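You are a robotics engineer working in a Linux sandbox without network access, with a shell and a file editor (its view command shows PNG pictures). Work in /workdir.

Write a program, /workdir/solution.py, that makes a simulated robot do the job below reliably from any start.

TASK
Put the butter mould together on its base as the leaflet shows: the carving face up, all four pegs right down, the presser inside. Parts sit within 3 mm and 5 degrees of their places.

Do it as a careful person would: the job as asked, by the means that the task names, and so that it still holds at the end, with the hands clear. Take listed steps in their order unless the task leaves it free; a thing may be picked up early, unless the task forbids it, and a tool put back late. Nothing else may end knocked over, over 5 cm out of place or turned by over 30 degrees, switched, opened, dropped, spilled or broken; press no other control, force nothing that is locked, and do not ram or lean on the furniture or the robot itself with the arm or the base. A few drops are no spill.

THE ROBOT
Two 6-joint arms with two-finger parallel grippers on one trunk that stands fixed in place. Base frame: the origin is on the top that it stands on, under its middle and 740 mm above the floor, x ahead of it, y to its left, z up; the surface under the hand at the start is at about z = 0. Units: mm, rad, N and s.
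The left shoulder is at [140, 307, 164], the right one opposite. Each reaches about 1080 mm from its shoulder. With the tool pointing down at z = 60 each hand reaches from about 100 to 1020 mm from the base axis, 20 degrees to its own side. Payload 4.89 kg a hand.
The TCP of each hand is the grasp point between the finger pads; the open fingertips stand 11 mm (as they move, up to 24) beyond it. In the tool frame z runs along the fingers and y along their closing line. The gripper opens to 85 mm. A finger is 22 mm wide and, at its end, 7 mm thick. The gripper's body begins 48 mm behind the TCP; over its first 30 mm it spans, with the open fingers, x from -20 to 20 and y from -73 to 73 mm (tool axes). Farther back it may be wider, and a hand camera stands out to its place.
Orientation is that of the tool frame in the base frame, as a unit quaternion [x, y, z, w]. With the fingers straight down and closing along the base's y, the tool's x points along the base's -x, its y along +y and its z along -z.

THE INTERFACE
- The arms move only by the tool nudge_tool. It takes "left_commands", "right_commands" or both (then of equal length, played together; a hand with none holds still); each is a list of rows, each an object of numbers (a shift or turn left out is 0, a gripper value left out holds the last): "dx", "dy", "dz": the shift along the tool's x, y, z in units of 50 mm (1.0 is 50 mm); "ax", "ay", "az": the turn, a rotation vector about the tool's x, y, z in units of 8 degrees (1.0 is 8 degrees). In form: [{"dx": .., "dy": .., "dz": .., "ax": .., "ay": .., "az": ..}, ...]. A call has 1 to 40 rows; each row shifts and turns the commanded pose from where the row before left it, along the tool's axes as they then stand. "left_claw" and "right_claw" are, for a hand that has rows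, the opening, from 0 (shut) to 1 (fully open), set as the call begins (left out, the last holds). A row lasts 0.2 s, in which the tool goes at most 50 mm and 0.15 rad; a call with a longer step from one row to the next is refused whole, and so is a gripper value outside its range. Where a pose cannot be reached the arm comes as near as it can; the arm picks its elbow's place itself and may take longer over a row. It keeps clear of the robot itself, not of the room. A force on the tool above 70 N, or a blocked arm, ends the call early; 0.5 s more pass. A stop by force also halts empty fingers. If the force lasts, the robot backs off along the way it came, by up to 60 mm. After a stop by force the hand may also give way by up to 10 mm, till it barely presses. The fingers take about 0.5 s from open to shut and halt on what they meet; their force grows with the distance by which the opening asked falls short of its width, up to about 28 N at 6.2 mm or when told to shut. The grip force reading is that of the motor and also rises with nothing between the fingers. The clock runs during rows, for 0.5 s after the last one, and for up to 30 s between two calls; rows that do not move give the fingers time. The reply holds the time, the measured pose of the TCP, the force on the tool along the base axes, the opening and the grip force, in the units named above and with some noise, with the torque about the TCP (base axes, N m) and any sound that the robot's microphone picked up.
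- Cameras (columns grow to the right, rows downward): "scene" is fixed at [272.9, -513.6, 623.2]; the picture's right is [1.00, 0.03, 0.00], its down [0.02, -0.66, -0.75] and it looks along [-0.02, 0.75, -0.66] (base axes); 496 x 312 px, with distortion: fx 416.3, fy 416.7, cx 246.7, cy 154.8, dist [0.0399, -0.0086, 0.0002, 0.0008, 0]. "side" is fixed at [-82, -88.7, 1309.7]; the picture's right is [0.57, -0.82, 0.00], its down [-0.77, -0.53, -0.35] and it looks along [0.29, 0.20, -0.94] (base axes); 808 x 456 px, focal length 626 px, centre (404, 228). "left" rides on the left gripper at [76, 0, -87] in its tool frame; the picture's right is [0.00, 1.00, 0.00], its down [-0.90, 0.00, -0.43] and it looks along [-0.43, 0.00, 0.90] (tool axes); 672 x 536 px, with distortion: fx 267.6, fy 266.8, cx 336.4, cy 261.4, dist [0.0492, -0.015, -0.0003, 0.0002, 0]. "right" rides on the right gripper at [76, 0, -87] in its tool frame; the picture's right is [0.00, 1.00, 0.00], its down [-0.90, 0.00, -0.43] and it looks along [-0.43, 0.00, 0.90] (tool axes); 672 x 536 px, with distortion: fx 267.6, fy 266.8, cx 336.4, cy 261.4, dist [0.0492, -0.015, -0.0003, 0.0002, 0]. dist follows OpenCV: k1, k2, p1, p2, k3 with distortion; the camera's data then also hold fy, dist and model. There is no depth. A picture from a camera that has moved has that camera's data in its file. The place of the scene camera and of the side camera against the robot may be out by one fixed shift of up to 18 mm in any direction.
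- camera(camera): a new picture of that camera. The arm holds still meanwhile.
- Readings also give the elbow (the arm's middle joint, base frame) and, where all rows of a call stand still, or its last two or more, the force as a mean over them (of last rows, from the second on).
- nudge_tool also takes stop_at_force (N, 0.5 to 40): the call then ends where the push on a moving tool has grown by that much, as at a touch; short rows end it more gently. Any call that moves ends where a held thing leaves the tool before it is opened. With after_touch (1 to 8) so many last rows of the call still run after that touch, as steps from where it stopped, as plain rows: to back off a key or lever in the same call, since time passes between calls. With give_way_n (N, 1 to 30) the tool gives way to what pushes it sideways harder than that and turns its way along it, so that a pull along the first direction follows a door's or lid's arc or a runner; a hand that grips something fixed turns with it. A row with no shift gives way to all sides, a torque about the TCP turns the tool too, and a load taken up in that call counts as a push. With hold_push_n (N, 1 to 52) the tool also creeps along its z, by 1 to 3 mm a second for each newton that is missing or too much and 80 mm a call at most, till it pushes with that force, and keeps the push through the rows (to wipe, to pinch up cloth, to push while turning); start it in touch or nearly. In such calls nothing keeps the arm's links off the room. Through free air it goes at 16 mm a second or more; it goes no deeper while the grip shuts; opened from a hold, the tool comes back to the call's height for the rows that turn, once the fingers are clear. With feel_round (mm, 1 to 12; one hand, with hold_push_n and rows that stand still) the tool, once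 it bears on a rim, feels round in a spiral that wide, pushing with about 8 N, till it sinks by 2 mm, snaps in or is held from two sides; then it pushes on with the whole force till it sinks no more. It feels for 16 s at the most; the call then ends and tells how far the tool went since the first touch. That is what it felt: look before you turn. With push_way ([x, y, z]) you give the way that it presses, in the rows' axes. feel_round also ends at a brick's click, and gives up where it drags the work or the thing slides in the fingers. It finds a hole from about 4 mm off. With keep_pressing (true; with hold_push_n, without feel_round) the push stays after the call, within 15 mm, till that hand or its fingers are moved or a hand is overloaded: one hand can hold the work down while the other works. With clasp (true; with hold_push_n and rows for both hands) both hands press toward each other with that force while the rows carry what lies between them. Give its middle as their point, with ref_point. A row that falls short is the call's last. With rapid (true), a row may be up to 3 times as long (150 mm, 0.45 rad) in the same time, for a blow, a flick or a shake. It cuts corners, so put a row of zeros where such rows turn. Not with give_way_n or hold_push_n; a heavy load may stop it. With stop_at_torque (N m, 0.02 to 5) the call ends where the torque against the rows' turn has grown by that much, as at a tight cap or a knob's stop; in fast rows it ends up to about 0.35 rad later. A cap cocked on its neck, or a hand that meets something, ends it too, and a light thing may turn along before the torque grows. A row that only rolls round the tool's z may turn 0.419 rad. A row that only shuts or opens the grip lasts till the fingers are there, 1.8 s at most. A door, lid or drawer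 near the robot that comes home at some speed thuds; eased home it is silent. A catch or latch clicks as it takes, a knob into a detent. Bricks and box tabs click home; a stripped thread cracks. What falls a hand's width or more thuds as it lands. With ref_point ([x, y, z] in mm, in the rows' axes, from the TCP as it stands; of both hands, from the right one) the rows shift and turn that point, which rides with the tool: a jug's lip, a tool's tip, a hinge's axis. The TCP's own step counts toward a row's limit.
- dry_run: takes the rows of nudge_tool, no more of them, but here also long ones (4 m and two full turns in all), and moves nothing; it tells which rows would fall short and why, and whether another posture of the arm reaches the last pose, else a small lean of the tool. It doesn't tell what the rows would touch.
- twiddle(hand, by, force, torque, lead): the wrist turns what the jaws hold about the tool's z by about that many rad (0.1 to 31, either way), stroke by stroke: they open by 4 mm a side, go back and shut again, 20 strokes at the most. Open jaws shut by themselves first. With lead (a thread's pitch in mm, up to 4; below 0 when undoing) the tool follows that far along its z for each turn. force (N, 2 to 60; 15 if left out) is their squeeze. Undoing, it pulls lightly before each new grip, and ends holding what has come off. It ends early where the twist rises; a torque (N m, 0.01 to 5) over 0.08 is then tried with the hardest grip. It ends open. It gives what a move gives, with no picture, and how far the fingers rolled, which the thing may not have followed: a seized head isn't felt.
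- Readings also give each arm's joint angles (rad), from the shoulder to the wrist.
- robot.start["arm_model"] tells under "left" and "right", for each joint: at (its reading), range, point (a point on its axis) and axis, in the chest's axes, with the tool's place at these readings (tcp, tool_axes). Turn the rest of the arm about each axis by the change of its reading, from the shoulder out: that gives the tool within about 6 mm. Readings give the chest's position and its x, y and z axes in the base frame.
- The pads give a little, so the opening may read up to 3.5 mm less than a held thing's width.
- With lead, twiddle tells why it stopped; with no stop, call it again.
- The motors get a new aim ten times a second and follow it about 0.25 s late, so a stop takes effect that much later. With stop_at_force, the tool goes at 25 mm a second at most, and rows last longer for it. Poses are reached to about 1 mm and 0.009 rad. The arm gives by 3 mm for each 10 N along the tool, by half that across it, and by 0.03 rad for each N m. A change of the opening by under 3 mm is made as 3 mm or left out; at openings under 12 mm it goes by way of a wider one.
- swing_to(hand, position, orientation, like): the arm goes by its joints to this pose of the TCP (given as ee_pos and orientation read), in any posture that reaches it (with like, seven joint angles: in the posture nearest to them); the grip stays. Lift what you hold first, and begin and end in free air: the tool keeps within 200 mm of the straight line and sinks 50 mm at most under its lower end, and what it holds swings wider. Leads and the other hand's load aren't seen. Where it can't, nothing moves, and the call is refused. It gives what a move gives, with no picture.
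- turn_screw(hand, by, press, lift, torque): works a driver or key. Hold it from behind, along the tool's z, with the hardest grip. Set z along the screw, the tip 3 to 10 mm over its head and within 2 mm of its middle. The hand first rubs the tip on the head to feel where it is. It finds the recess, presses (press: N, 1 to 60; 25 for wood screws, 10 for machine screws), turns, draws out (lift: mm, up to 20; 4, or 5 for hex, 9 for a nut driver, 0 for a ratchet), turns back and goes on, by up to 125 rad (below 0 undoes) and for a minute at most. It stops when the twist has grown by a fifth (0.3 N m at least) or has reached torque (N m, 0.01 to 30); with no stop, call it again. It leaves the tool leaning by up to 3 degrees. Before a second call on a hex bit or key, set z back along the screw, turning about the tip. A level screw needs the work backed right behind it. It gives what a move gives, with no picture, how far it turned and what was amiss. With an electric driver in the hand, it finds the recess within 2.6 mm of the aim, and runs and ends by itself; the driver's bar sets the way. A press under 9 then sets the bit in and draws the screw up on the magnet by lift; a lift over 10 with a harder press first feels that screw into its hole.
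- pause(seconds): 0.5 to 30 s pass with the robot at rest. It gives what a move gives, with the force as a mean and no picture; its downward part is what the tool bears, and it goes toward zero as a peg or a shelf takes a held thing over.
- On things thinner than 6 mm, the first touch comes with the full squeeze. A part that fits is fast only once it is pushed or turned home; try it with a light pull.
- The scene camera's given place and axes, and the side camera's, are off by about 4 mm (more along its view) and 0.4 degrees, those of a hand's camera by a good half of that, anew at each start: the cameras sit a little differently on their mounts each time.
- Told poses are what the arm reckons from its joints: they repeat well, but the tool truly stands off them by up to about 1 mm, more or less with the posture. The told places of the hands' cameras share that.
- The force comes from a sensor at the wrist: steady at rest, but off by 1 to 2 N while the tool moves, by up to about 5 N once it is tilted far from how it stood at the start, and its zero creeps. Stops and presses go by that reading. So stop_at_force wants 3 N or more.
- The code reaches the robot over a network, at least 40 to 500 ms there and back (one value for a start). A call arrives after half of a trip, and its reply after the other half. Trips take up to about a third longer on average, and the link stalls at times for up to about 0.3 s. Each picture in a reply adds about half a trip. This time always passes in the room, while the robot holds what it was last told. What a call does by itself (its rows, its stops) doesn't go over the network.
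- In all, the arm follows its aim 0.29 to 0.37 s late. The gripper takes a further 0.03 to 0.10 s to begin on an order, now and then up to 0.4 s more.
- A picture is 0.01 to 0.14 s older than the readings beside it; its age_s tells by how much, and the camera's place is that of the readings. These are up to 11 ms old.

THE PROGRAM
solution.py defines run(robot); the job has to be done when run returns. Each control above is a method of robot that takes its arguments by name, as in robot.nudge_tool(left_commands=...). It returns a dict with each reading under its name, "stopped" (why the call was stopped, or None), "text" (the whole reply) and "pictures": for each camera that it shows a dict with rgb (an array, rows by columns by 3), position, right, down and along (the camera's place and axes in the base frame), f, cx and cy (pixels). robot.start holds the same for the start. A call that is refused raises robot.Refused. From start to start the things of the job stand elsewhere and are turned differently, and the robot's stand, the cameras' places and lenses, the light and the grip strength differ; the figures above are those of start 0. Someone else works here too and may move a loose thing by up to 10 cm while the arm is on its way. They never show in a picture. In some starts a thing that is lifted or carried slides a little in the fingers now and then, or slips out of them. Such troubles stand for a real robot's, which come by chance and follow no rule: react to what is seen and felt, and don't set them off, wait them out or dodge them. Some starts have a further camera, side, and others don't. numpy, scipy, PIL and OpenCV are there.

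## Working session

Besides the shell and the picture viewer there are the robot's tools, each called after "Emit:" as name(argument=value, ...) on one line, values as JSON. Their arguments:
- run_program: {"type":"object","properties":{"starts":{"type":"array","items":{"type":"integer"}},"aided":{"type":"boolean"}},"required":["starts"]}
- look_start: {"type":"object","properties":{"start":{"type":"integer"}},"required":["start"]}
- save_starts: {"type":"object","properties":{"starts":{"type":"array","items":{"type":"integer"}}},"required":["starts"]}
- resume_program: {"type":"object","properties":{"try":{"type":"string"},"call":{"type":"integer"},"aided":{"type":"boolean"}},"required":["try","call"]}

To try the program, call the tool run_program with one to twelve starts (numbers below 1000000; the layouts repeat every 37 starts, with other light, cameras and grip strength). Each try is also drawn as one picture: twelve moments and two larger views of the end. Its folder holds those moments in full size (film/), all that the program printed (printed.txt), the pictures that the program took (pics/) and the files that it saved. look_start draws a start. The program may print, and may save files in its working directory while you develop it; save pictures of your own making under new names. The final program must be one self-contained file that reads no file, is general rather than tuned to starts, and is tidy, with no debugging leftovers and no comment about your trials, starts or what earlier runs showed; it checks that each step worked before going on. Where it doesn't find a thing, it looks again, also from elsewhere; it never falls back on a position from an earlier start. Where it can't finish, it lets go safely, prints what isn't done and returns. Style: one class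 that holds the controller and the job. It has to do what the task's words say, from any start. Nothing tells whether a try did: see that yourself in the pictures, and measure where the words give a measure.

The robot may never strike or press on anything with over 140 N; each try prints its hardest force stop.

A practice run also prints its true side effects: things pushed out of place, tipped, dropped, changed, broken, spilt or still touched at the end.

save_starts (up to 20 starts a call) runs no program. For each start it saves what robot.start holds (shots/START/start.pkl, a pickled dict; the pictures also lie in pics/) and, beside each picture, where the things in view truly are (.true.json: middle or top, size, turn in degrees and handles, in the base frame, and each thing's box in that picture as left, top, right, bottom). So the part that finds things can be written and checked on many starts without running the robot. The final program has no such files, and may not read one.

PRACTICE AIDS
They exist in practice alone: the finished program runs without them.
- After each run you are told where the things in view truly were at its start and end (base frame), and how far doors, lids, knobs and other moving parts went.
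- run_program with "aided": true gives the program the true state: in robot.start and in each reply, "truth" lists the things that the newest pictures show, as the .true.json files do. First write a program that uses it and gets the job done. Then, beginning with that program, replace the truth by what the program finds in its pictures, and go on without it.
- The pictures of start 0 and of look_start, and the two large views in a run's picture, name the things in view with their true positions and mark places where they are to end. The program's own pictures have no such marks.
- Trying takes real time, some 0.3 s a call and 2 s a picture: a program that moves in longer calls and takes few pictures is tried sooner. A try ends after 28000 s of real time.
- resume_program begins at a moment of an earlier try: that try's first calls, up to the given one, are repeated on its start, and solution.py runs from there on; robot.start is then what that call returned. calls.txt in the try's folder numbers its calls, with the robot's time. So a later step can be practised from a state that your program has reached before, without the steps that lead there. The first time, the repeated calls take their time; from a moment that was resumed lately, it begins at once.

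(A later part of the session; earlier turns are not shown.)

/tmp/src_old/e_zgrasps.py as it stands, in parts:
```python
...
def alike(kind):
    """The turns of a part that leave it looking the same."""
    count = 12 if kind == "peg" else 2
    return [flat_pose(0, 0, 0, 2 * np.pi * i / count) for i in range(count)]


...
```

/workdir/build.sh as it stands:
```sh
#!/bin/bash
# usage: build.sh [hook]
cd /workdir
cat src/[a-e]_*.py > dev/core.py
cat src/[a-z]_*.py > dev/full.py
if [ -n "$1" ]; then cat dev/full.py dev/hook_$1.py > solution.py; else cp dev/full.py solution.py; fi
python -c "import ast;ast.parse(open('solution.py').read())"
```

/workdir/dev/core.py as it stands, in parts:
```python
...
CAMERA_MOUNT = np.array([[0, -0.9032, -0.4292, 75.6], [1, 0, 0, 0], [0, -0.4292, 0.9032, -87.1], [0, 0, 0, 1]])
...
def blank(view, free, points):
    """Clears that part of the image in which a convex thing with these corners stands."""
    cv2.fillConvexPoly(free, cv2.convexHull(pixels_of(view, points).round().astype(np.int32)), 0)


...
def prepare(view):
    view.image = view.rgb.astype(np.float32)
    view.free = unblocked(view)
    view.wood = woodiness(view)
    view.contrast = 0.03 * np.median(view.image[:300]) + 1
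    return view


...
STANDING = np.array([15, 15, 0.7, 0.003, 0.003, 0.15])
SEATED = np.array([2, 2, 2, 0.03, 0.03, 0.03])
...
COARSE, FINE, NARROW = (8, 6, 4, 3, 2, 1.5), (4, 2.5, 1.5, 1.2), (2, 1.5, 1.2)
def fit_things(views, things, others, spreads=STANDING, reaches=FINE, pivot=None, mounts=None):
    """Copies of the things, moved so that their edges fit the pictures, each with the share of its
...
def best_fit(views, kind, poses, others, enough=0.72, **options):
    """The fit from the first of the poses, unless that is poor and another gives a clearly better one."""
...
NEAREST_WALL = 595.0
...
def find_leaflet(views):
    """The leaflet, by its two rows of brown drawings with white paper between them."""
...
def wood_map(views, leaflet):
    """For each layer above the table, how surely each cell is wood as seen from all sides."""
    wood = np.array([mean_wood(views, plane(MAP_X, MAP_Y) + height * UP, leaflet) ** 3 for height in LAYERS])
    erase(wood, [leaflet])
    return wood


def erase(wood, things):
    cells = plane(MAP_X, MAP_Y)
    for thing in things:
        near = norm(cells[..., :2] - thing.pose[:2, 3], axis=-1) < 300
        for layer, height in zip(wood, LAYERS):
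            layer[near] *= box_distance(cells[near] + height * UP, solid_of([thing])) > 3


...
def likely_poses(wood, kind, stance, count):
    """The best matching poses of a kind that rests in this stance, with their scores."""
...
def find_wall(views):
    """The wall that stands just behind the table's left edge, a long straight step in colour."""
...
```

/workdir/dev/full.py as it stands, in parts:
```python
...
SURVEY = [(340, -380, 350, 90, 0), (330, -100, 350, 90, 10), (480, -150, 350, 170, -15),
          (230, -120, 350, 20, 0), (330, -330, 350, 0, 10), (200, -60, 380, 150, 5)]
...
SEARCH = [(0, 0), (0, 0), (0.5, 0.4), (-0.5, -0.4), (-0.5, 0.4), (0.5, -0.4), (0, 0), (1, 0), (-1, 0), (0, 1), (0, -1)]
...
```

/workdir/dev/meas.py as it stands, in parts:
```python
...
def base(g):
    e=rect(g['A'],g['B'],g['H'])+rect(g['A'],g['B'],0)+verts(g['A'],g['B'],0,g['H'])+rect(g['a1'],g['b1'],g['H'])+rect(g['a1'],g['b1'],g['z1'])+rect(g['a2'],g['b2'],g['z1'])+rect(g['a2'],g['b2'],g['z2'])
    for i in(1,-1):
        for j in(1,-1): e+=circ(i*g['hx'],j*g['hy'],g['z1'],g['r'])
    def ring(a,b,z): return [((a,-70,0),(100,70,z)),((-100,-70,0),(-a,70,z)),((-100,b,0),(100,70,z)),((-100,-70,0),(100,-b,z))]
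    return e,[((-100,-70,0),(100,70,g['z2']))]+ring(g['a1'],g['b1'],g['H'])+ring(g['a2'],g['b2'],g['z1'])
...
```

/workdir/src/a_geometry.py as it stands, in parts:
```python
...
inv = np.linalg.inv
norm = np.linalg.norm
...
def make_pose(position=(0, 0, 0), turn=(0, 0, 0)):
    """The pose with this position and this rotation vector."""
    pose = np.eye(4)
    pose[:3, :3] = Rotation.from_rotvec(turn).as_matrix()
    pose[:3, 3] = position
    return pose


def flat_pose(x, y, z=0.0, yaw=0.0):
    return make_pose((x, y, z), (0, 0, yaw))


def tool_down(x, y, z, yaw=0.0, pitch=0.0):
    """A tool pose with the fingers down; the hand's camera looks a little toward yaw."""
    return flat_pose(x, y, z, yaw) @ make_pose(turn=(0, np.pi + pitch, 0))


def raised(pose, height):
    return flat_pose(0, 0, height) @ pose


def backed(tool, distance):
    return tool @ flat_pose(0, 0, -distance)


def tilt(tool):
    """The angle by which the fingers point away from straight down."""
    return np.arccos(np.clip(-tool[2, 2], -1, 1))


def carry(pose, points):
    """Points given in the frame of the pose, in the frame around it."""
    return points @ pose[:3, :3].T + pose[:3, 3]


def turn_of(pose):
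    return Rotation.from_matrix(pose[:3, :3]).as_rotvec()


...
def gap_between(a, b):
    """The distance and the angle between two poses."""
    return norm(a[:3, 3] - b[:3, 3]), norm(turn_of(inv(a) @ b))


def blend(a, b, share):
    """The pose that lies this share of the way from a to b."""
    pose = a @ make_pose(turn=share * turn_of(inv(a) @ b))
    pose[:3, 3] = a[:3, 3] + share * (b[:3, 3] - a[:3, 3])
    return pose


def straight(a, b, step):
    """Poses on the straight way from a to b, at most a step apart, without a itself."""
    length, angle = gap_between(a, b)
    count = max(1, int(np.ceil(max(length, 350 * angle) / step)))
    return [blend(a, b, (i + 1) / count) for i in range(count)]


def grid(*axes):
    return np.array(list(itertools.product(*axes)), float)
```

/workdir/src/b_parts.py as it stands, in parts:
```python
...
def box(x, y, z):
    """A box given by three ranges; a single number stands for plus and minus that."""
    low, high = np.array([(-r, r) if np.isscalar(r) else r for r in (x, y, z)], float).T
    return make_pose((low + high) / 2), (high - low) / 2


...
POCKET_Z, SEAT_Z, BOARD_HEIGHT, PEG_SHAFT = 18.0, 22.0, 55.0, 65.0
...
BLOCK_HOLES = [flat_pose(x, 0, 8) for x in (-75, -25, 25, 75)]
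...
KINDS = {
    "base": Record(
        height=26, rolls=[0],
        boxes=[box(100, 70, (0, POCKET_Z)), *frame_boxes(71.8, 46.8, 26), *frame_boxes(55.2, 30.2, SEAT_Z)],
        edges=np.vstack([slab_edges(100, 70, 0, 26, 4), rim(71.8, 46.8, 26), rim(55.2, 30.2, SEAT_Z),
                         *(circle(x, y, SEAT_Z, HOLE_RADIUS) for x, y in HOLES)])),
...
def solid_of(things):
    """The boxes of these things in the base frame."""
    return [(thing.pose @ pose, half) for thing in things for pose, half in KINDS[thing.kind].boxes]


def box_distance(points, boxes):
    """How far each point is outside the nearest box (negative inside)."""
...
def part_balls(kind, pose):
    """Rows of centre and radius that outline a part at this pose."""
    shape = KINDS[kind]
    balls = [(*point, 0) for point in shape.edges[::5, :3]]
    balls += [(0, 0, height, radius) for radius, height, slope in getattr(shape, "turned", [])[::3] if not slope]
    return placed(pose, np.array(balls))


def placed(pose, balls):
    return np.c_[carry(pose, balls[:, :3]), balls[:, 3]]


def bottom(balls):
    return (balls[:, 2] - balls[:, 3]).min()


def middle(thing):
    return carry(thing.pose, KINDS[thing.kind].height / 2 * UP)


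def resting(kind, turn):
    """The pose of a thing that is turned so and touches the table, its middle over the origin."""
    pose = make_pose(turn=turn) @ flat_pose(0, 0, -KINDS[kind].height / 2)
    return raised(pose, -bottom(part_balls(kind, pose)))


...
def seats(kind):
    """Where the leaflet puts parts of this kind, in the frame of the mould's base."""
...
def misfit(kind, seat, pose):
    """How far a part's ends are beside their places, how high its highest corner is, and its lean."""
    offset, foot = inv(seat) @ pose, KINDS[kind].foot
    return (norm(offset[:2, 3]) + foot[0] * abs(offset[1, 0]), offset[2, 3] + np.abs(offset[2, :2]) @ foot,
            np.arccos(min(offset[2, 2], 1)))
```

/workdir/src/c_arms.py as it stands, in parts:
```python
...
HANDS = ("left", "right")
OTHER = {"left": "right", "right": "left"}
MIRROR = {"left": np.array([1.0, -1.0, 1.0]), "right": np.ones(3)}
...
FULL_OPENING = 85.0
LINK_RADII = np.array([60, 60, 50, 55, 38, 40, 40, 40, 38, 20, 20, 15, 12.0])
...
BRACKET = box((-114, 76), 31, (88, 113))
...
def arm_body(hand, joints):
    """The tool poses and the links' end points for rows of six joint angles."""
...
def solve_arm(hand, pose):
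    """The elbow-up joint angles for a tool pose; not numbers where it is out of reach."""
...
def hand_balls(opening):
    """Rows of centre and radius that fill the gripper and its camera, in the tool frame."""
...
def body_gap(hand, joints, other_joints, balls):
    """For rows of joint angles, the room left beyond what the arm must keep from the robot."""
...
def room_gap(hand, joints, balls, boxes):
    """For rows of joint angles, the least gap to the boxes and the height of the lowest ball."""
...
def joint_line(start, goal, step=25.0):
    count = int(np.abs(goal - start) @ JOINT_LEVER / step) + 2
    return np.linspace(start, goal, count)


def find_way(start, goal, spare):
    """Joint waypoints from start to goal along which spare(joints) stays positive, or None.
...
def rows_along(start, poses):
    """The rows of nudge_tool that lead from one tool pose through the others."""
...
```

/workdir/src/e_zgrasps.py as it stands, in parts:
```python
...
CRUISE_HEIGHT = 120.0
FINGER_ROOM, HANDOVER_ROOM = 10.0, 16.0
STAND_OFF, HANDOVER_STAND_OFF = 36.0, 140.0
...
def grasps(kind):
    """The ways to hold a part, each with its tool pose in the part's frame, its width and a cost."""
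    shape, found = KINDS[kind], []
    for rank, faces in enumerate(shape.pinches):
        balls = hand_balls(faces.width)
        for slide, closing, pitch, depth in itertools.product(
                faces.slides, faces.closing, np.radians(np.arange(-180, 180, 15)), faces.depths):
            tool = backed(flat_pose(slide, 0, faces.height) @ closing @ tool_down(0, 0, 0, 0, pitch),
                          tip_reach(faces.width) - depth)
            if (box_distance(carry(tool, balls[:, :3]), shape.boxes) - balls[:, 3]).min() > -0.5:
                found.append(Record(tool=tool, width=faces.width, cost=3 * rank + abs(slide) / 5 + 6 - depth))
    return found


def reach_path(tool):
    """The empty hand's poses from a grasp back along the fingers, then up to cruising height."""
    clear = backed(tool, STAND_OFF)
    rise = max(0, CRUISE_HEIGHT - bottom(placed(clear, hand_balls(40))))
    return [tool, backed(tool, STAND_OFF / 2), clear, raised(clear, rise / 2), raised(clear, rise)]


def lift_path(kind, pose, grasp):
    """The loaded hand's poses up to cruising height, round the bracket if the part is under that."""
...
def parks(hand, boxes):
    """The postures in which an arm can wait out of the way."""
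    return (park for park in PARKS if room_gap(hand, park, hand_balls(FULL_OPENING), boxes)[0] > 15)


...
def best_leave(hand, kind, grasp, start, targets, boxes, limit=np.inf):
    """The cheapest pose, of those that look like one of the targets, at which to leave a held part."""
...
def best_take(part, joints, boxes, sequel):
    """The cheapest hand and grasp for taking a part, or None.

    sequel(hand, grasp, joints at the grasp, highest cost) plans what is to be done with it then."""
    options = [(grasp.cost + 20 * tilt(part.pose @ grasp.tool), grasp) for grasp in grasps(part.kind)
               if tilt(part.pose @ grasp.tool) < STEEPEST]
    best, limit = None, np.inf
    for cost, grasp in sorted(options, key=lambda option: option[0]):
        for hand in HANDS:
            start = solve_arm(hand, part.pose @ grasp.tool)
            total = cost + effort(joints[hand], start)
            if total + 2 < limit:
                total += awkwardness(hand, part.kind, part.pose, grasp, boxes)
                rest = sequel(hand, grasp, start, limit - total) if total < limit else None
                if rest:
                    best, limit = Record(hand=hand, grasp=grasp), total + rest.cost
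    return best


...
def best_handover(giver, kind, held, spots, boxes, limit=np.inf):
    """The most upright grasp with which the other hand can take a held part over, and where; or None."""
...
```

```bash
cd /workdir && python - <<'E'
def sub(f,a,b,n=1):
    s=open(f).read(); assert a in s,(f,a); open(f,'w').write(s.replace(a,b,n))
f='src/e_zgrasps.py'
sub(f,"found.append(Record(tool=tool, width=faces.width, cost=3 * rank + abs(slide) / 5 + 6 - depth))",
"cost = 12 * rank + abs(slide) / 5 + 2.5 * (6 - depth)\n                found.append(Record(tool=tool, width=faces.width, cost=cost))")
sub(f,"if total + 2 < limit:","if total + 4 < limit:")
E
cat > src/f_motion.py <<'E'


# ---------------------------------------------------------------------------------------------
# The controller and the job

THINGS = ["base", "peg block", "presser", "plate"] + 2 * ["side board"] + 2 * ["end board"] + 4 * ["peg"]
ORDER = ["plate", "end board", "side board", "peg", "presser"]
TABLE, BACK_WALL, UNSEEN = box(2000, 2000, (-50, 0)), box((690, 900), 2000, 2000), box((440, 900), 2000, (0, 275))
# Views of the whole table for the right hand: x, y, z, yaw and pitch in degrees
TOUR = [(340, -380, 350, 90, 0), (330, -100, 350, 90, 10), (480, -150, 350, 170, -15),
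        (230, -120, 350, 20, 0), (330, -330, 350, 0, 10), (200, -60, 380, 150, 5)]
# A part goes in with one corner first, which is then slid against the rim before the rest follows.
# Its waypoints: x and y toward that corner, height above the seat, pitch and roll in degrees.
ENTRIES = {
    "plate": [(-1.5, -1.5, 11, 1.9, 3.5), (-1.5, -1.5, 5.6, 1.9, 3.5), (1, 1, 5.6, 1.9, 3.5), (0.6, 0.6, 1.5, 0, 0)],
    "end board": [(-1.5, -1.8, 14, 0, 0), (-1.5, -1.8, 7, 0, 0), (-1.5, 0.3, 7, 0, 0), (-1.5, 0.3, 4.5, 3, 0),
                  (1.2, 0.3, 4.5, 3, 0), (0.7, 0.3, 1.5, 0, 0)],
    "side board": [(-1.5, -1.8, 35, 3, 0), (-1.5, -1.8, 27.5, 3, 0), (1.2, -1.8, 27.5, 3, 0), (0.6, -1.8, 22, 0, 0),
                   (0, -1.8, 8, 0, 0), (0, 0.3, 8, 0, 0), (0, 0.3, 1.5, 0, 0)],
    "peg": [(0, 0, 68, 0, 0), (0, 0, 43, 0, 0), (0, 0, 15, 0, 0)],
    "presser": [(-1.5, -1.5, 53, 1.9, 3.5), (-1.5, -1.5, 46.6, 1.9, 3.5), (1, 1, 46.6, 1.9, 3.5),
                (0.6, 0.6, 42, 0, 0), (0, 0, 36, 0, 0)],
}
HOME = (0, 0, -3.5, 0, 0)
RETRY_SHIFTS = [(0, 0), (0, 0), (0.5, 0.4), (-0.5, -0.4), (-0.5, 0.4), (0.5, -0.4), (0, 0),
                (1, 0), (-1, 0), (0, 1), (0, -1), (0, 0)]
# How far a part may have moved in the fingers, about the tool's axes: unnoticed, between two looks
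HELD, STILL_HELD = np.array([3, 0.3, 2, 0.005, 0.06, 0.005]), np.array([1, 0.3, 0.3, 0.005, 0.03, 0.005])
SEEN, SURE = 0.6, 0.78
MOST_STEPS, MOST_TROUBLES = 120, 24


class MouldBuilder:
    def __init__(self, robot):
        self.robot = robot
        self.state = robot.start
        self.aim = {hand: self.tool(hand) for hand in HANDS}
        self.mount = {hand: CAMERA_MOUNT.copy() for hand in HANDS}
        self.camera_bias = {
            hand: robot.start["pictures"][hand]["position"] - (self.tool(hand) @ CAMERA_MOUNT)[:3, 3]
            for hand in HANDS}
        self.calibrated = False
        self.load = {hand: None for hand in HANDS}
        # A thing's pose is None while it is missing; its seat is its pose on the base once it is in place.
        self.things = [Record(kind=kind, pose=None, seat=None) for kind in THINGS]
        self.base, self.block = self.things[:2]
        self.leaflet = None
        links = arm_body("left", self.joints("left"))[1][0]
        self.wall = max(NEAREST_WALL, (links[:, :, 1].max(1) + LINK_RADII).max() + 20)
        self.focus = None
        self.reviews = 0

    # Readings

    def tool(self, hand):
        turn = Rotation.from_quat(self.state[hand + "_orientation"]).as_rotvec()
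        return make_pose(self.state[hand + "_ee_pos"], turn)

    def joints(self, hand):
        return np.delete(self.state[hand + "_joint angles"], 2)

    def opening(self, hand):
        return float(np.clip(self.state[hand + "_width"], 0, FULL_OPENING))

    def balls(self, hand):
        """The hand as it is now, with what it holds, in the tool frame."""
        load = self.load[hand]
        own = hand_balls(self.opening(hand))
        return own if load is None else np.vstack([own, part_balls(load.kind, load.grip)])

    def standing(self, *left_out):
        """The things whose places are known and that no hand holds."""
        return [thing for thing in self.things
                if thing.pose is not None and not any(thing is other for other in (*left_out, *self.load.values()))]

    def obstacles(self, *left_out):
        room = [TABLE, BACK_WALL, BRACKET, box(2000, (self.wall, 2000), 2000)]
        return room + solid_of(self.standing(*left_out)) + (solid_of([self.leaflet]) if self.leaflet else [UNSEEN])

    def look(self, hand):
        picture = self.robot.camera(camera=hand)["pictures"][hand]
        axes = Rotation.from_matrix(np.c_[picture["right"], picture["down"], picture["along"]])
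        told = make_pose(picture["position"] - self.camera_bias[hand], axes.as_rotvec())
        tool = told @ inv(CAMERA_MOUNT)
        return prepare(Record(
            hand=hand, tool=tool, camera=tool @ self.mount[hand], rgb=np.asarray(picture["rgb"]),
            focal=np.array([picture["f"], picture.get("fy", picture["f"])]),
            centre=np.array([picture["cx"], picture["cy"]]) - 0.5, dist=picture.get("dist", np.zeros(5)),
            opening=self.opening(hand), joints={h: self.joints(h) for h in HANDS}))

    # Moving

    def lead(self, hand, poses, opening=None, **options):
        """Leads the tool through the poses, a row for each; tells whether it got to the last."""
        if opening is not None:
            options[hand + "_claw"] = float(np.clip(opening / FULL_OPENING, 0, 1))
        for first in range(0, len(poses), 40):
            start, batch = self.aim[hand], poses[first:first + 40]
            self.state = self.robot.nudge_tool(**{hand + "_commands": rows_along(start, batch)}, **options)
            reached, stopped = self.tool(hand), self.state["stopped"] or ""
            length, angle = gap_between(batch[-1], reached)
            arrived = not stopped and length < 8 and angle < 0.04
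            self.aim[hand] = batch[-1] if arrived else reached
            if "on the row's line" in stopped:
                passed = [pose for a, b in zip([start, *batch], batch) for pose in straight(a, b, 0.2)]
                self.aim[hand] = min(passed, key=lambda pose: norm((pose - reached)[:3, 3]))
            self.check_loads()
            if not arrived:
                return False
        return True

    def check_loads(self):
        for hand, part in self.load.items():
            if part is not None and self.opening(hand) < max(2.5, part.grasp.width - 6):
                self.focus = self.tool(hand)[:3, 3]
                self.load[hand] = part.pose = None
                raise RuntimeError(f"the {part.kind} slipped out of the {hand} hand")

    def glide(self, hand, poses):
        """Moves through free air, rests, and checks the reckoned aim against the readings."""
        if not self.lead(hand, poses + 2 * poses[-1:]):
            raise RuntimeError(f"the {hand} arm was stopped on its way")
        strayed = gap_between(self.aim[hand], self.tool(hand))[0] > 2.5
        self.aim[hand] = blend(self.aim[hand], self.tool(hand), 1.0 if strayed else 0.15)

    def go(self, hand, *goals, step=20.0):
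        self.glide(hand, [pose for a, b in zip([self.aim[hand], *goals], goals) for pose in straight(a, b, step)])

    def grope(self, hand, goal, step, force=5.0):
        """A slow, straight move that ends at a touch; tells whether the way was free."""
        return self.lead(hand, straight(self.aim[hand], goal, step), stop_at_force=force)

    def set_fingers(self, hand, opening):
        self.lead(hand, [self.aim[hand]] * 4, opening)

    def rise(self, hand):
        lacking = CRUISE_HEIGHT - bottom(placed(self.aim[hand], self.balls(hand)))
        if lacking > 2:
            self.go(hand, raised(self.aim[hand], lacking), step=15)

    def follow(self, hand, way):
        """Moves along joint waypoints in rows that are as long as is allowed."""
        poses = [self.aim[hand]]
        for a, b in zip(way, way[1:]):
            joints = joint_line(a, b, 10.0)
            tools, kept = arm_body(hand, joints)[0], 0
            for i in range(1, len(tools)):
                length, angle = gap_between(poses[-1], tools[i])
                if length > 36 or angle > 0.1 or np.abs(joints[i] - joints[kept]).max() > 0.12 or i == len(tools) - 1:
                    poses += straight(poses[-1], tools[i], 49)
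                    kept = i
            poses.append(poses[-1])
        self.glide(hand, poses[1:])

    def way_to(self, hand, goal, other_joints):
        """A way for the arm that stays at cruising height and clear of everything."""
        balls, boxes = self.balls(hand), self.obstacles()

        def spare(joints):
            gap, lowest = room_gap(hand, joints, balls, boxes)
            return np.min([body_gap(hand, joints, other_joints, balls), gap - 15, lowest - CRUISE_HEIGHT + 5], axis=0)

        return find_way(self.joints(hand), goal, spare)

    def park(self, hand):
        ways = (self.way_to(hand, joints, self.joints(OTHER[hand])) for joints in parks(hand, self.obstacles()))
        way = next(filter(None, ways), None)
        if way:
            self.follow(hand, way)

    def travel(self, hand, path):
        """Brings the tool to the last pose of a path; tells whether there was a way.
        The other arm, if it is empty, first makes room for the whole path."""
        other, balls, boxes = OTHER[hand], self.balls(hand), self.obstacles()
        needed = np.array([solve_arm(hand, pose) for pose in path])
        if np.isnan(needed).any() or room_gap(hand, needed[-1], balls, boxes)[0] < 0:
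            return False
        for index, rest in enumerate([self.joints(other), *([] if self.load[other] else parks(other, boxes))]):
            if body_gap(hand, needed, rest, balls).min() >= -2:
                aside = self.way_to(other, rest, self.joints(hand)) if index else []
                way = None if aside is None else self.way_to(hand, needed[-1], rest)
                if way:
                    if aside:
                        self.follow(other, aside)
                    self.follow(hand, way)
                    return True
        return False

    def go_to(self, hand, path):
        if not self.travel(hand, path):
            raise RuntimeError(f"the {hand} arm finds no way")
E
cat > src/g_seeing.py <<'E'

    # Finding and measuring

    def seated(self):
        return [thing for thing in self.things if thing.seat is not None]

    def free_seats(self, kind, *left_out):
        """The places on the base that still wait for a part of this kind."""
        taken = [part.pose for part in self.standing(*left_out) if part.kind == kind and part.seat is not None]
        places = [self.base.pose @ seat for seat in seats(kind)] if kind in ORDER else []
        return [place for place in places if all(gap_between(place, pose)[0] > 15 for pose in taken)]

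    def note_seat(self, part):
        """Decides by its measured pose whether a part sits in one of its places."""
        part.seat = None
        for place in self.free_seats(part.kind, part):
            beside, above, lean = misfit(part.kind, place, part.pose)
            if beside < 3 and above < KINDS[part.kind].slack + 1 and lean < 0.07:
                part.seat = inv(self.base.pose) @ part.pose

    def move_base(self, pose):
        self.base.pose = pose
        for part in self.seated():
            part.pose = pose @ part.seat

    def refit(self, views, thing, **options):
        """Fits a thing where it is thought to be, and a little farther along its length."""
        length = np.array((0, 0, 1) if thing.kind == "peg" else (1, 0, 0))
        poses = [thing.pose @ make_pose(shift * length) for shift in (0, 10, -10)]
        return best_fit(views, thing.kind, poses, self.standing(thing), **options)

    def measure(self, view, thing):
        """Updates a thing's pose from a picture, which has to show it where it was expected."""
        self.focus = middle(thing)
        fit = self.refit([view], thing, enough=0.6)
        if fit.agreement < 0.45 or gap_between(fit.pose, thing.pose)[0] > 8:
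            raise RuntimeError(f"the {thing.kind} isn't where it was")
        thing.pose = fit.pose
        self.move_base(self.base.pose)

    def check_neighbours(self, view, part):
        for thing in self.standing(part):
            if thing.seat is None and thing.kind != "peg" and gap_between(thing.pose, part.pose)[0] < 220:
                fit = fit_thing([view], thing.kind, thing.pose, self.standing(thing))
                if fit.count > 60 and fit.agreement < 0.3:
                    self.focus = middle(thing)
                    raise RuntimeError(f"the {thing.kind} isn't where it was")

    def measure_load(self, view, spreads=HELD, reaches=FINE):
        """Updates how the part lies in the fingers."""
        part, pads = self.load[view.hand], view.tool @ make_pose((0, 0, 12))
        slides = [make_pose((x, 0, z), (0, turn, 0)) for x, z, turn in (
            (0, 0, 0), (8, 0, 0), (-8, 0, 0), (0, 8, 0), (0, 0, 0.2), (0, 0, -0.2))]
        part.pose = view.tool @ part.grip
        fit = best_fit([view], part.kind, [pads @ slide @ inv(pads) @ part.pose for slide in slides], self.standing(),
                       enough=0.6, spreads=spreads, reaches=reaches, pivot=pads)
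        if fit.agreement > 0.45:
            part.pose, part.grip = fit.pose, inv(view.tool) @ fit.pose

    def viewers(self):
        """The hands that can go and look: one that holds something has to stay over the table, so it goes itself."""
        return [hand for hand in HANDS if self.load[hand]] or HANDS

    def look_past_load(self, hand):
        view, part = self.look(hand), self.load[hand]
        if part:
            blank(view, view.free, carry(view.tool @ part.grip, 1.1 * part_balls(part.kind, np.eye(4))[:, :3]))
        return view

    def tour(self):
        """Pictures of the whole table."""
        views = []
        for hand in self.viewers():
            if not self.load[hand]:
                self.set_fingers(hand, FULL_OPENING)
            self.park(OTHER[hand])
            side = MIRROR[hand][1]
            for x, y, z, yaw, pitch in TOUR:
                self.travel(hand, [tool_down(x, side * y, z, side * np.radians(yaw), np.radians(pitch))])
                views.append(self.look_past_load(hand))
        return views

    def look_round(self, place):
        """Pictures of a place from all sides, from other ones each time."""
        views = []
        for yaw in np.arange(6) * np.pi / 3 + 0.4 * self.reviews % 1:
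            hands = sorted(self.viewers(), key=lambda hand: norm(self.tool(hand)[:3, 3] - place))
            for height, hand in itertools.product((210, 330), hands):
                x, y = place[:2] - 0.45 * height * np.array([np.cos(yaw), np.sin(yaw)])
                if self.travel(hand, [tool_down(x, y, height, yaw)]):
                    views.append(self.look_past_load(hand))
                    break
        return views

    def confirm(self, views, thing):
        """Updates a thing from the pictures; false if they ought to show it there and don't."""
        if thing.pose is None:
            return False
        fit = self.refit(views, thing, enough=1.0 if thing.kind == "peg" else 0.72,
                         spreads=STANDING if thing.seat is None and thing.pose[2, 3] < 2 else SEATED)
        if fit.count > 50 and fit.agreement > SEEN:
            thing.pose = fit.pose
            self.note_seat(thing)
        return fit.count <= 50 or fit.agreement > SEEN

    def find_base(self, views, wood):
        if not self.confirm(views, self.base):
            pose, earlier = likely_poses(wood, "base", np.eye(4), 1)[0][1], self.base.pose
            if earlier is not None:
                pose = min((pose @ turn for turn in alike("base")), key=lambda pose: gap_between(pose, earlier)[1])
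            riders = [Record(kind=part.kind, pose=pose @ part.seat) for part in self.seated()]
            fit = fit_thing(views, "base", pose, riders, reaches=COARSE, mounts=None if self.calibrated else self.mount)
            if fit.agreement < 0.5:
                raise RuntimeError("the base isn't in sight")
            self.base.pose = fit.pose
        self.move_base(self.base.pose)

    def guesses(self, wood, kind):
        """Sets of scored poses in which a thing may be, the likelier ones first, each with their spreads."""
        in_block = [self.block.pose @ hole for hole in BLOCK_HOLES] if kind == "peg" and self.block.pose is not None else []
        others = [thing.pose for thing in self.standing() if thing.kind == kind]
        yield [(0.8, pose) for pose in in_block if all(gap_between(pose, p)[0] > 10 for p in others)], STANDING
        stances = [resting(kind, (np.radians(roll), 0, 0)) for roll in KINDS[kind].rolls]
        for stance in stances:
            yield likely_poses(wood, kind, stance, 4), STANDING
        yield [(0.8, pose) for pose in self.free_seats(kind)], SEATED

    def search(self, views, wood, kind):
        """The best fit for a missing thing of this kind."""
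        best = Record(agreement=0, merit=-np.inf, pose=None)
        for poses, spreads in self.guesses(wood, kind):
            for score, pose in poses:
                fit = fit_thing(views, kind, pose, self.standing(), spreads=spreads)
                fit.merit = fit.agreement + score / 2
                best = max(best, fit, key=lambda fit: fit.merit)
            if best.agreement > (0.5 if kind == "peg" else SURE):
                break
        if kind == "plate" and abs(best.pose[2, 2]) > 0.5:
            turned = best.pose @ flat_pose(0, 0, KINDS[kind].height) @ make_pose(turn=(np.pi, 0, 0))
            face_down, face_up = sorted((best.pose, turned), key=lambda pose: pose[2, 2])
            carving = fit_thing(views, "carving", face_up, self.standing(), spreads=SEATED / 10, reaches=NARROW)
            best.pose = face_up if carving.agreement > 0.35 else face_down
        return best

    def take_stock(self, views):
        """Checks the known things against the pictures and searches for the missing ones.
        Gives the likeliest place of one that isn't found, else None."""
        wood, hint = wood_map(views, self.leaflet), None
        self.find_base(views, wood)
        for thing in self.standing(self.base):
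            if not self.confirm(views, thing):
                thing.pose = None
        erase(wood, self.standing())
        for thing in [thing for thing in self.things if thing.pose is None]:
            fit = self.search(views, wood, thing.kind)
            if fit.agreement > (0.5 if thing.kind == "peg" else SEEN):
                thing.pose = fit.pose
                self.note_seat(thing)
                erase(wood, [thing])
            elif thing.seat is not None:
                thing.pose = self.base.pose @ thing.seat
            else:
                hint = middle(fit)
        return hint

    def survey(self):
        if self.leaflet is None:
            for hand in HANDS:
                self.go(hand, raised(self.aim[hand], max(5, TOUR[0][2] - self.aim[hand][2, 3])), step=40)
        views = self.tour()
        if self.leaflet is None or self.viewers() == HANDS:
            self.leaflet, self.wall = find_leaflet(views), max(self.wall, find_wall(views))
        hint = self.take_stock(views)
        if not self.calibrated:
            for thing, fit in zip(self.standing(), fit_things(views, self.standing(), [], mounts=self.mount)):
                thing.pose = fit.pose
            self.calibrated = True
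        return hint

    def review(self):
        """Gets the hands clear and looks, near the focus and over the whole table, till all things are found."""
        self.clear_hands()
        for _ in range(4):
            place, self.focus = self.focus, None
            self.reviews += 1
            views = [] if place is None else self.look_round(place)
            if len(views) < 3:
                self.focus = self.survey()
            else:
                self.take_stock(views)
            if all(thing.pose is not None for thing in self.things):
                return
E
cat > src/h_job.py <<'E'

    # Handling parts

    def clear_hands(self):
        """Frees an empty hand from whatever it is at, then lifts both to cruising height."""
        for hand in HANDS:
            near_other = body_gap(hand, self.joints(hand), self.joints(OTHER[hand]), self.balls(hand)) < -10
            low = bottom(placed(self.aim[hand], self.balls(hand))) < CRUISE_HEIGHT - 5
            if not self.load[hand] and (low or near_other):
                if self.opening(hand) > 2.5:
                    self.set_fingers(hand, self.opening(hand) + 4)
                self.go(hand, backed(self.aim[hand], HANDOVER_STAND_OFF if near_other else STAND_OFF), step=10)
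        for hand in HANDS:
            self.rise(hand)

    def close_on(self, hand, part, grasp):
        """Goes the last stretch to a grasp by feel and shuts the fingers on the part."""
        goal = part.pose @ grasp.tool
        self.go(hand, backed(goal, STAND_OFF - 6))
        if not self.grope(hand, goal, 2.5):
            if gap_between(self.tool(hand), goal)[0] > 3:
                raise RuntimeError(f"the fingers met something at the {part.kind}")
            self.go(hand, backed(self.aim[hand], 1.5))
        self.set_fingers(hand, 0)
        if not -4 < self.opening(hand) - grasp.width < 2.5:
            raise RuntimeError(f"the fingers missed the {part.kind}")
        offset = inv(self.tool(hand)) @ goal
        offset[1, 3] = 0
        part.grasp, part.grip, part.seat = grasp, offset @ inv(grasp.tool), None

    def take(self, hand, part, grasp):
        self.focus = middle(part)
        self.go_to(hand, lift_path(part.kind, part.pose, grasp) + reach_path(part.pose @ grasp.tool))
        self.set_fingers(hand, grasp.width + FINGER_ROOM)
        view = self.look(hand)
        self.check_neighbours(view, part)
        self.measure(view, part)
        self.go(hand, backed(part.pose @ grasp.tool, STAND_OFF))
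        self.measure(self.look(hand), part)
        self.close_on(hand, part, grasp)
        self.load[hand] = part
        self.measure_load(self.look(hand), STILL_HELD)
        self.go(hand, *lift_path(part.kind, part.pose, Record(tool=inv(part.grip), width=grasp.width))[1:])

    def hover(self, hand, pose):
        """Carries the load to cruising height over this pose; gives the tool's way down from there."""
        part = self.load[hand]
        self.focus = pose[:3, 3]
        path = lift_path(part.kind, pose, part.grasp)
        self.go_to(hand, reach_path(path[0]) + path)
        return path[::-1]

    def let_go(self, hand):
        """Opens the fingers and backs them off; gives a picture from there."""
        part, self.load[hand] = self.load[hand], None
        part.pose = self.tool(hand) @ part.grip
        self.set_fingers(hand, part.grasp.width + 7)
        self.go(hand, backed(self.aim[hand], STAND_OFF), step=10)
        return self.look(hand)

    def sight(self, hand, seat, *options):
        """Measures the load and the mould in one picture. Gives the pose at which the part is
        to end, and how far above that its highest corner is."""
        part, view = self.load[hand], self.look(hand)
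        self.measure_load(view, *options)
        self.measure(view, self.base)
        target = self.base.pose @ seat
        height = misfit(part.kind, target, part.pose)[1]
        if part.kind == "peg" and height > 30:
            boards = [board for board in self.seated() if board.kind == "side board"]
            board = min(boards, key=lambda board: gap_between(board.pose, target)[0])
            fit = fit_thing([view], board.kind, board.pose, self.standing(board) + [part],
                            spreads=SEATED / [2, 2, 4, 6, 6, 3], reaches=NARROW)
            holes = carry(fit.pose if fit.agreement > 0.4 else board.pose, grid((63, -63), [0], [BOARD_HEIGHT]))
            target[:2, 3] = holes[norm(holes - target[:3, 3], axis=1).argmin(), :2]
        return target, height

    def enter(self, hand, target, height, corner, shift):
        """One try at feeding the load into its place from this height; it ends where the way down is blocked."""
        part = self.load[hand]
        points = np.array([*ENTRIES[part.kind], HOME], float)
        points = points[max(0, np.sum(points[:, 2] > height + 4) - 1):]
        for index, (x, y, z, pitch, roll) in enumerate(points):
            pose = make_pose((*(corner * (x, y) + shift), z), np.radians((-corner[1] * roll, corner[0] * pitch, 0)))
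            tool = target @ pose @ inv(part.grip)
            if not index:
                self.go(hand, tool, step=5)
            elif not self.grope(hand, tool, 1.0) and z < points[index - 1, 2]:
                return

    def put(self, hand, place):
        """Seats the load in this place on the base."""
        part, seat = self.load[hand], inv(self.base.pose) @ place
        self.hover(hand, place)
        target = self.sight(hand, seat)[0]
        self.go(hand, raised(target, ENTRIES[part.kind][0][2] + 10) @ inv(part.grip), step=15)
        inward = np.sign(inv(seat)[1, 3]) if part.kind.endswith("board") else 0
        for attempt, shift in enumerate(RETRY_SHIFTS):
            target, height = self.sight(hand, seat, STILL_HELD, NARROW)
            if height < KINDS[part.kind].slack * (1 + attempt / 20):
                break
            self.enter(hand, target, height, np.array([(-1) ** attempt, inward or (-1) ** (attempt // 2)]), shift)
        else:
            raise RuntimeError(f"the {part.kind} doesn't go into its place")
        if part.kind == "end board":
            self.go(hand, self.aim[hand] @ part.grip @ flat_pose(0, -0.5 * inward, 0.3) @ inv(part.grip))
        view = self.let_go(hand)
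        part.seat = seat
        self.move_base(self.base.pose)
        self.measure(view, self.base)
        fit = self.refit([view], part, spreads=SEATED, enough=0.5)
        if fit.agreement > 0.5:
            part.pose = fit.pose
            self.note_seat(part)
        if part.seat is None or fit.agreement < 0.3:
            raise RuntimeError(f"the {part.kind} isn't seen to sit right")
        self.rise(hand)

    def set_down(self, hand, pose):
        part = self.load[hand]
        self.hover(hand, pose)
        self.measure_load(self.look(hand))
        self.go(hand, raised(pose, 15) @ inv(part.grip), step=15)
        self.grope(hand, raised(pose, -5) @ inv(part.grip), 1.0, 3.5)
        view = self.let_go(hand)
        part.pose = pose
        self.measure(view, part)
        self.rise(hand)

    def hand_over(self, giver, grasp, pose):
        part, taker = self.load[giver], OTHER[giver]
        self.focus = pose[:3, 3]
        self.go_to(giver, [pose @ part.grasp.tool])
        self.set_fingers(taker, grasp.width + HANDOVER_ROOM)
        self.go_to(taker, [backed(pose @ grasp.tool, HANDOVER_STAND_OFF)])
        self.measure_load(self.look(giver))
        width = part.grasp.width
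        self.close_on(taker, part, grasp)
        self.load = {taker: part, giver: None}
        self.set_fingers(giver, width + HANDOVER_ROOM)
        self.go(giver, backed(self.aim[giver], HANDOVER_STAND_OFF), step=15)
        self.measure_load(self.look(taker))

    # The job

    def free_spots(self, part):
        """Roomy places on the table, the ones nearest to the base first."""
        spots = grid(np.arange(180, 381, 50), np.arange(-250, 301, 50), [20])
        room = np.minimum(box_distance(spots, self.obstacles(part)[1:]), 110)
        costs = norm(spots - self.base.pose[:3, 3], axis=1) - 10 * room
        return [spots[i, :2] for i in np.argsort(costs)[:6] if room[i] > min(80, room.max() - 1)]

    def plan_seating(self, part, places):
        """The hand and grasp with which a part gets straight into one of these places, or None."""
        boxes = self.obstacles(part)
        return best_take(part, {hand: self.joints(hand) for hand in HANDS}, boxes,
                         lambda hand, grasp, start, limit: best_leave(hand, part.kind, grasp, start, places, boxes, limit))

    def relays(self, part):
        """Upright poses on the table from which a part can be taken to its place."""
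        poses = [flat_pose(*spot, 0, yaw) for spot in self.free_spots(part) for yaw in np.arange(4) * np.pi / 4]
        earlier, found = part.pose, []
        for part.pose in poses * (0 in KINDS[part.kind].rolls):
            if len(found) < 6 and self.plan_seating(part, self.free_seats(part.kind)):
                found.append(part.pose)
        part.pose = earlier
        return found

    def fetch(self, kind):
        """Picks up a part of this kind: so that it can be seated, or stood up elsewhere, or handed over."""
        loose = [part for part in self.standing() if part.kind == kind and part.seat is None]
        for part in sorted(loose, key=lambda part: gap_between(part.pose, self.base.pose)[0]):
            boxes, spots = self.obstacles(part), self.free_spots(part)
            plan = (self.plan_seating(part, self.free_seats(kind)) or self.plan_seating(part, self.relays(part))
                    or best_take(part, {hand: self.joints(hand) for hand in HANDS}, boxes,
                                 lambda hand, grasp, _, limit: best_handover(hand, kind, grasp, spots, boxes, limit)))
            if plan:
                return self.take(plan.hand, part, plan.grasp)
        self.focus = middle(loose[0]) if loose else None
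        raise RuntimeError(f"no {kind} can be reached" if loose else f"no {kind} is in sight")

    def deliver(self, hand, kind):
        """Seats the load if it is next and the grasp allows it; else stands it up or hands it over."""
        part, boxes = self.load[hand], self.obstacles()

        def leave(places):
            return best_leave(hand, part.kind, part.grasp, self.joints(hand), places, boxes)

        if part.kind == kind and (plan := leave(self.free_seats(kind))):
            self.put(hand, plan.pose)
        elif plan := leave(self.relays(part)):
            self.set_down(hand, plan.pose)
        elif part.kind == kind and (plan := best_handover(hand, kind, part.grasp, self.free_spots(part), boxes)):
            self.hand_over(hand, plan.grasp, plan.pose)
        else:
            self.lay_down(hand)

    def lay_down(self, hand):
        """Lowers the load on to a free spot, however it is held."""
        part = self.load[hand]
        pose = resting(part.kind, turn_of(self.aim[hand] @ part.grip))
        self.set_down(hand, flat_pose(*self.free_spots(part)[0]) @ pose)

    def undone(self):
        """The kinds of which parts aren't in their places yet, in the leaflet's order."""
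        return [kind for kind in ORDER if any(part.kind == kind and part.seat is None for part in self.things)]

    def build(self):
        troubles, doubtful, inspected = 0, True, False
        for _ in range(MOST_STEPS):
            holders = [hand for hand in HANDS if self.load[hand]]
            try:
                if doubtful:
                    self.review()
                    doubtful, inspected = False, not self.undone()
                elif holders:
                    self.deliver(holders[0], self.undone()[0])
                elif self.undone():
                    self.fetch(self.undone()[0])
                elif inspected:
                    break
                else:
                    self.focus, doubtful = middle(self.base), True
            except (RuntimeError, self.robot.Refused) as trouble:
                print(trouble)
                troubles, doubtful = troubles + 1, True
                if troubles > MOST_TROUBLES:
                    break

    def finish(self):
        """Puts down what is still held, moves the arms out of the way and reports."""
        for action, hand in itertools.product(("clear", "lay", "park"), HANDS):
            try:
                if action == "clear":
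                    self.clear_hands()
                elif action == "lay" and self.load[hand]:
                    self.lay_down(hand)
                elif action == "park":
                    self.park(hand)
            except (RuntimeError, self.robot.Refused) as trouble:
                print(trouble)
        print("Not in place: " + ", ".join(self.undone()) if self.undone() else "The mould is put together.")


def run(robot):
    builder = MouldBuilder(robot)
    builder.build()
    builder.finish()
E
cat > dev/hook_log.py <<'E'

import pickle, traceback, time, builtins
np.set_printoptions(suppress=True, linewidth=200, precision=2)
LOG = open('log.txt', 'w')
def say(*a): builtins.print(*a, file=LOG, flush=True)
def print(*a): say('PRINT', *a); builtins.print(*a)
def six(T): return np.r_[T[:3, 3], np.degrees(turn_of(T))]
class Spy:
    def __init__(s, r): s.r = r; s.start = r.start; s.Refused = r.Refused; s.n = 0; s.truth = r.start.get('truth')
    def __getattr__(s, name):
        f = getattr(s.r, name)
        def g(**k):
            o = f(**k); s.n += 1
            if o.get('truth'): s.truth = o['truth']
            if name not in ('camera', 'dry_run'):
                h = 'left' if 'left_commands' in k or k.get('hand') == 'left' else 'right'
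                opts = {a[:7]: (round(b, 2) if isinstance(b, float) else b) for a, b in k.items() if 'commands' not in a}
                say(f"  #{s.n} t{o['t']:.1f} {h[0]} rows{len(k.get(h + '_commands', []))} {opts or ''} pos", np.array(o[h + '_ee_pos']), 'F', np.array(o[h + '_ft_force']), 'w %.1f g %.0f' % (o[h + '_width'], o[h + '_grasp_force']), (o['stopped'] or '')[8:70])
                t = o['text']
                extra = [l for l in t.split('\n') if not l.startswith(('t:', 'left_', 'right_', 'chest', 'truth', 'left joints', 'right joints', 'stopped in', 'stops so far'))]
                if any(x.strip() for x in extra): say('      TEXT', ' | '.join(extra)[:300])
            return o
        return g
VIEWS = []
_fit = fit_thing
def lite(t): return Record(kind=t.kind, pose=t.pose, agreement=getattr(t, 'agreement', 0))
def fit_thing(views, kind, pose, others, **o):
    f = _fit(views, kind, pose, others, **o)
    if len(views) < 2:
        say(f'    fit v{views[-1].n} {kind} a{f.agreement:.2f} n{f.count} at', f.pose[:3, 3], 'step', six(inv(pose) @ f.pose))
        VIEWS[views[-1].n].fits.append((Record(kind=kind, pose=pose), f, [lite(t) for t in others], {k: v for k, v in o.items() if k != 'mounts'}))
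    return f
class Dev(MouldBuilder):
    def look(s, hand):
        v = super().look(hand); v.n = len(VIEWS)
        w = Record(**{k: x for k, x in vars(v).items() if k not in ('image', 'free', 'wood', 'rgb')})
        w.jpg = cv2.imencode('.png', v.rgb)[1]; w.fits = []; w.truth = s.robot.truth; w.call = s.robot.n
        w.load = s.load[hand] and Record(kind=s.load[hand].kind, grip=s.load[hand].grip)
        VIEWS.append(w); say(f'  #{s.robot.n} look v{v.n}'); return v
    def sight(s, hand, seat, *a):
        t, h = super().sight(hand, seat, *a); say('    SIGHT', s.load[hand].kind, 'h %.1f' % h, six(inv(t) @ s.load[hand].pose)); return t, h
    def refit(s, views, thing, **o):
        f = super().refit(views, thing, **o)
        if len(views) > 1: say(f'    refit {thing.kind} a{f.agreement:.2f} n{f.count} at', middle(f), 'step', six(inv(thing.pose) @ f.pose))
        return f
    def search(s, views, wood, kind):
        f = super().search(views, wood, kind); say(f'    SEARCH {kind} a{f.agreement:.2f} m{f.merit:.2f} at', middle(f), 'up', f.pose[:3, 2]); return f
    def take_stock(s, views):
        say('STOCK views', [v.n for v in views]); t0 = time.time()
        STOCKS.append(Record(views=[v.n for v in views], things=[Record(kind=t.kind, pose=t.pose, seat=t.seat) for t in s.things], leaflet=s.leaflet, held=[i for i, t in enumerate(s.things) if any(t is u for u in s.load.values())], mount=dict(s.mount), calibrated=s.calibrated, focus=s.last_focus))
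        r = super().take_stock(views); say('   took %.0f s' % (time.time() - t0), 'missing', [t.kind for t in s.things if t.pose is None], 'undone', s.undone(), 'wall', s.wall); return r
    last_focus = None
    def look_round(s, place): s.last_focus = place; say('ROUND', place); return super().look_round(place)
    def note_seat(s, part):
        super().note_seat(part)
        for pl in s.free_seats(part.kind, part):
            m = misfit(part.kind, pl, part.pose)
            if m[0] < 20: say('    SEAT', part.kind, np.array(m) * [1, 1, 57.3], part.seat is not None)
STOCKS = []
def wrap(name):
    f = getattr(MouldBuilder, name)
    def g(s, *a, **k):
        say(name.upper(), *[x if isinstance(x, str) else x.kind if hasattr(x, 'kind') else f'w{x.width} c{x.cost} tilt{np.degrees(tilt(x.tool)):.0f}' for x in a if isinstance(x, (str, Record))])
        return f(s, *a, **k)
    setattr(Dev, name, g)
for n in ('take', 'put', 'survey', 'fetch', 'park', 'travel', 'set_down', 'hand_over', 'lay_down', 'review', 'relays'): wrap(n)
def dump():
    pickle.dump(VIEWS, open('views.pkl', 'wb')); pickle.dump(STOCKS, open('stocks.pkl', 'wb'))
MOST_TROUBLES = 6
def run(robot):
    m = Dev(Spy(robot))
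    try: m.build(); m.finish()
    except Exception:
        say(traceback.format_exc()); print(traceback.format_exc()[-120:])
    dump()
E
cat > dev/taps.sh <<'E'
#!/bin/bash
for d in runs/$1*; do echo -n "${d#runs/}:"; grep -E "^TAKE|SIGHT|^PRINT|^SURVEY|^ROUND|^SET_DOWN|^HAND_OVER|^LAY|^PUT" $d/log.txt | awk '{if($1=="TAKE"){printf " | %s",substr($3,1,3)} else if($1=="PUT")n=0; else if($1=="SIGHT"){n++; if(n>2){for(i=1;i<NF;i++)if($i=="h")printf " %s",$(i+1)}} else if($1=="PRINT"){$1="";printf " [%s]",$0} else printf " %s",$1}'; echo; done
E
./build.sh log && python -c "
import sys; sys.path.insert(0,'.'); import solution"; rm -f log.txt; python dev/t9.py 0 2 23 29
```

```text
plate 944 end board 928 side board 1118 peg 1104 presser 372 0.33246326446533203
0 l[pla c6 w59 p0] r l r l l l r r l 5.7
2 r[pla c14 w59 p15] l l l l l r r r l 11.4
23 l l l <side board NONE [144. 293.] ('right', 8.0, np.float64(0.26179938779914974))> l[sid c0 w16 p15] l r r r l 11.5
29 r[pla c14 w59 p15] r r l r[sid c4 w16 p0] l r r r[peg c0 w15 p15] l 40.3
```

Emit:
run_program(starts=[12], aided=true)

```text
start 12: the program ran to its end; ended at 729 s after 311 calls; force stops 0; side effects: none; picture: runs/017_start12/film.png
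truly, at the start (base frame, mm): mould base middle [223.0, 104.0, 13.0], turned 165.0 degrees; carved plate middle [433.0, 260.0, 7.0], turned 83.0 degrees; end board middle [478.0, 167.0, 28.0], turned 8.0 degrees; side board middle [395.0, 428.0, 28.0], turned -79.0 degrees; end board middle [307.0, -348.0, 28.0], turned 139.0 degrees; side board middle [204.0, 398.0, 28.0], turned 102.0 degrees; corner peg middle [458.0, -1.0, 49.0], turned -78.0 degrees; corner peg middle [469.0, -50.0, 49.0], turned -78.0 degrees; corner peg middle [479.0, -99.0, 49.0], turned -78.0 degrees; corner peg middle [489.0, -148.0, 49.0], turned -78.0 degrees; butter presser middle [248.0, -110.0, 42.0], turned -21.0 degrees; leaflet middle [662.0, 43.0, 133.0], turned -89.0 degrees; buttermilk basin middle [650.0, -360.0, 43.0], turned -90.0 degrees; peg block middle [474.0, -74.0, 18.0], turned -78.0 degrees
truly, at the end (base frame, mm): mould base middle [221.0, 106.0, 13.0], turned 165.0 degrees; carved plate middle [221.0, 106.0, 25.0], turned 165.0 degrees; end board middle [282.0, 90.0, 50.0], turned 75.0 degrees; side board middle [373.0, 240.0, 8.0], turned -169.0 degrees; end board middle [147.0, 125.0, 50.0], turned -105.0 degrees; side board middle [231.0, 143.0, 51.0], turned -15.0 degrees; corner peg middle [458.0, -1.0, 49.0], turned -78.0 degrees; corner peg middle [469.0, -50.0, 49.0], turned -78.0 degrees; corner peg middle [479.0, -99.0, 49.0], turned -78.0 degrees; corner peg middle [489.0, -148.0, 49.0], turned -78.0 degrees; butter presser middle [248.0, -110.0, 42.0], turned -21.0 degrees
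the side board slipped out of the left hand
the base isn't where it was
the base isn't where it was
the base isn't where it was
the base isn't where it was
the base isn't where it was
the base isn't where it was
the left arm finds no way
the side board slipped out of the left hand
Not in place: side board, peg, presser
```

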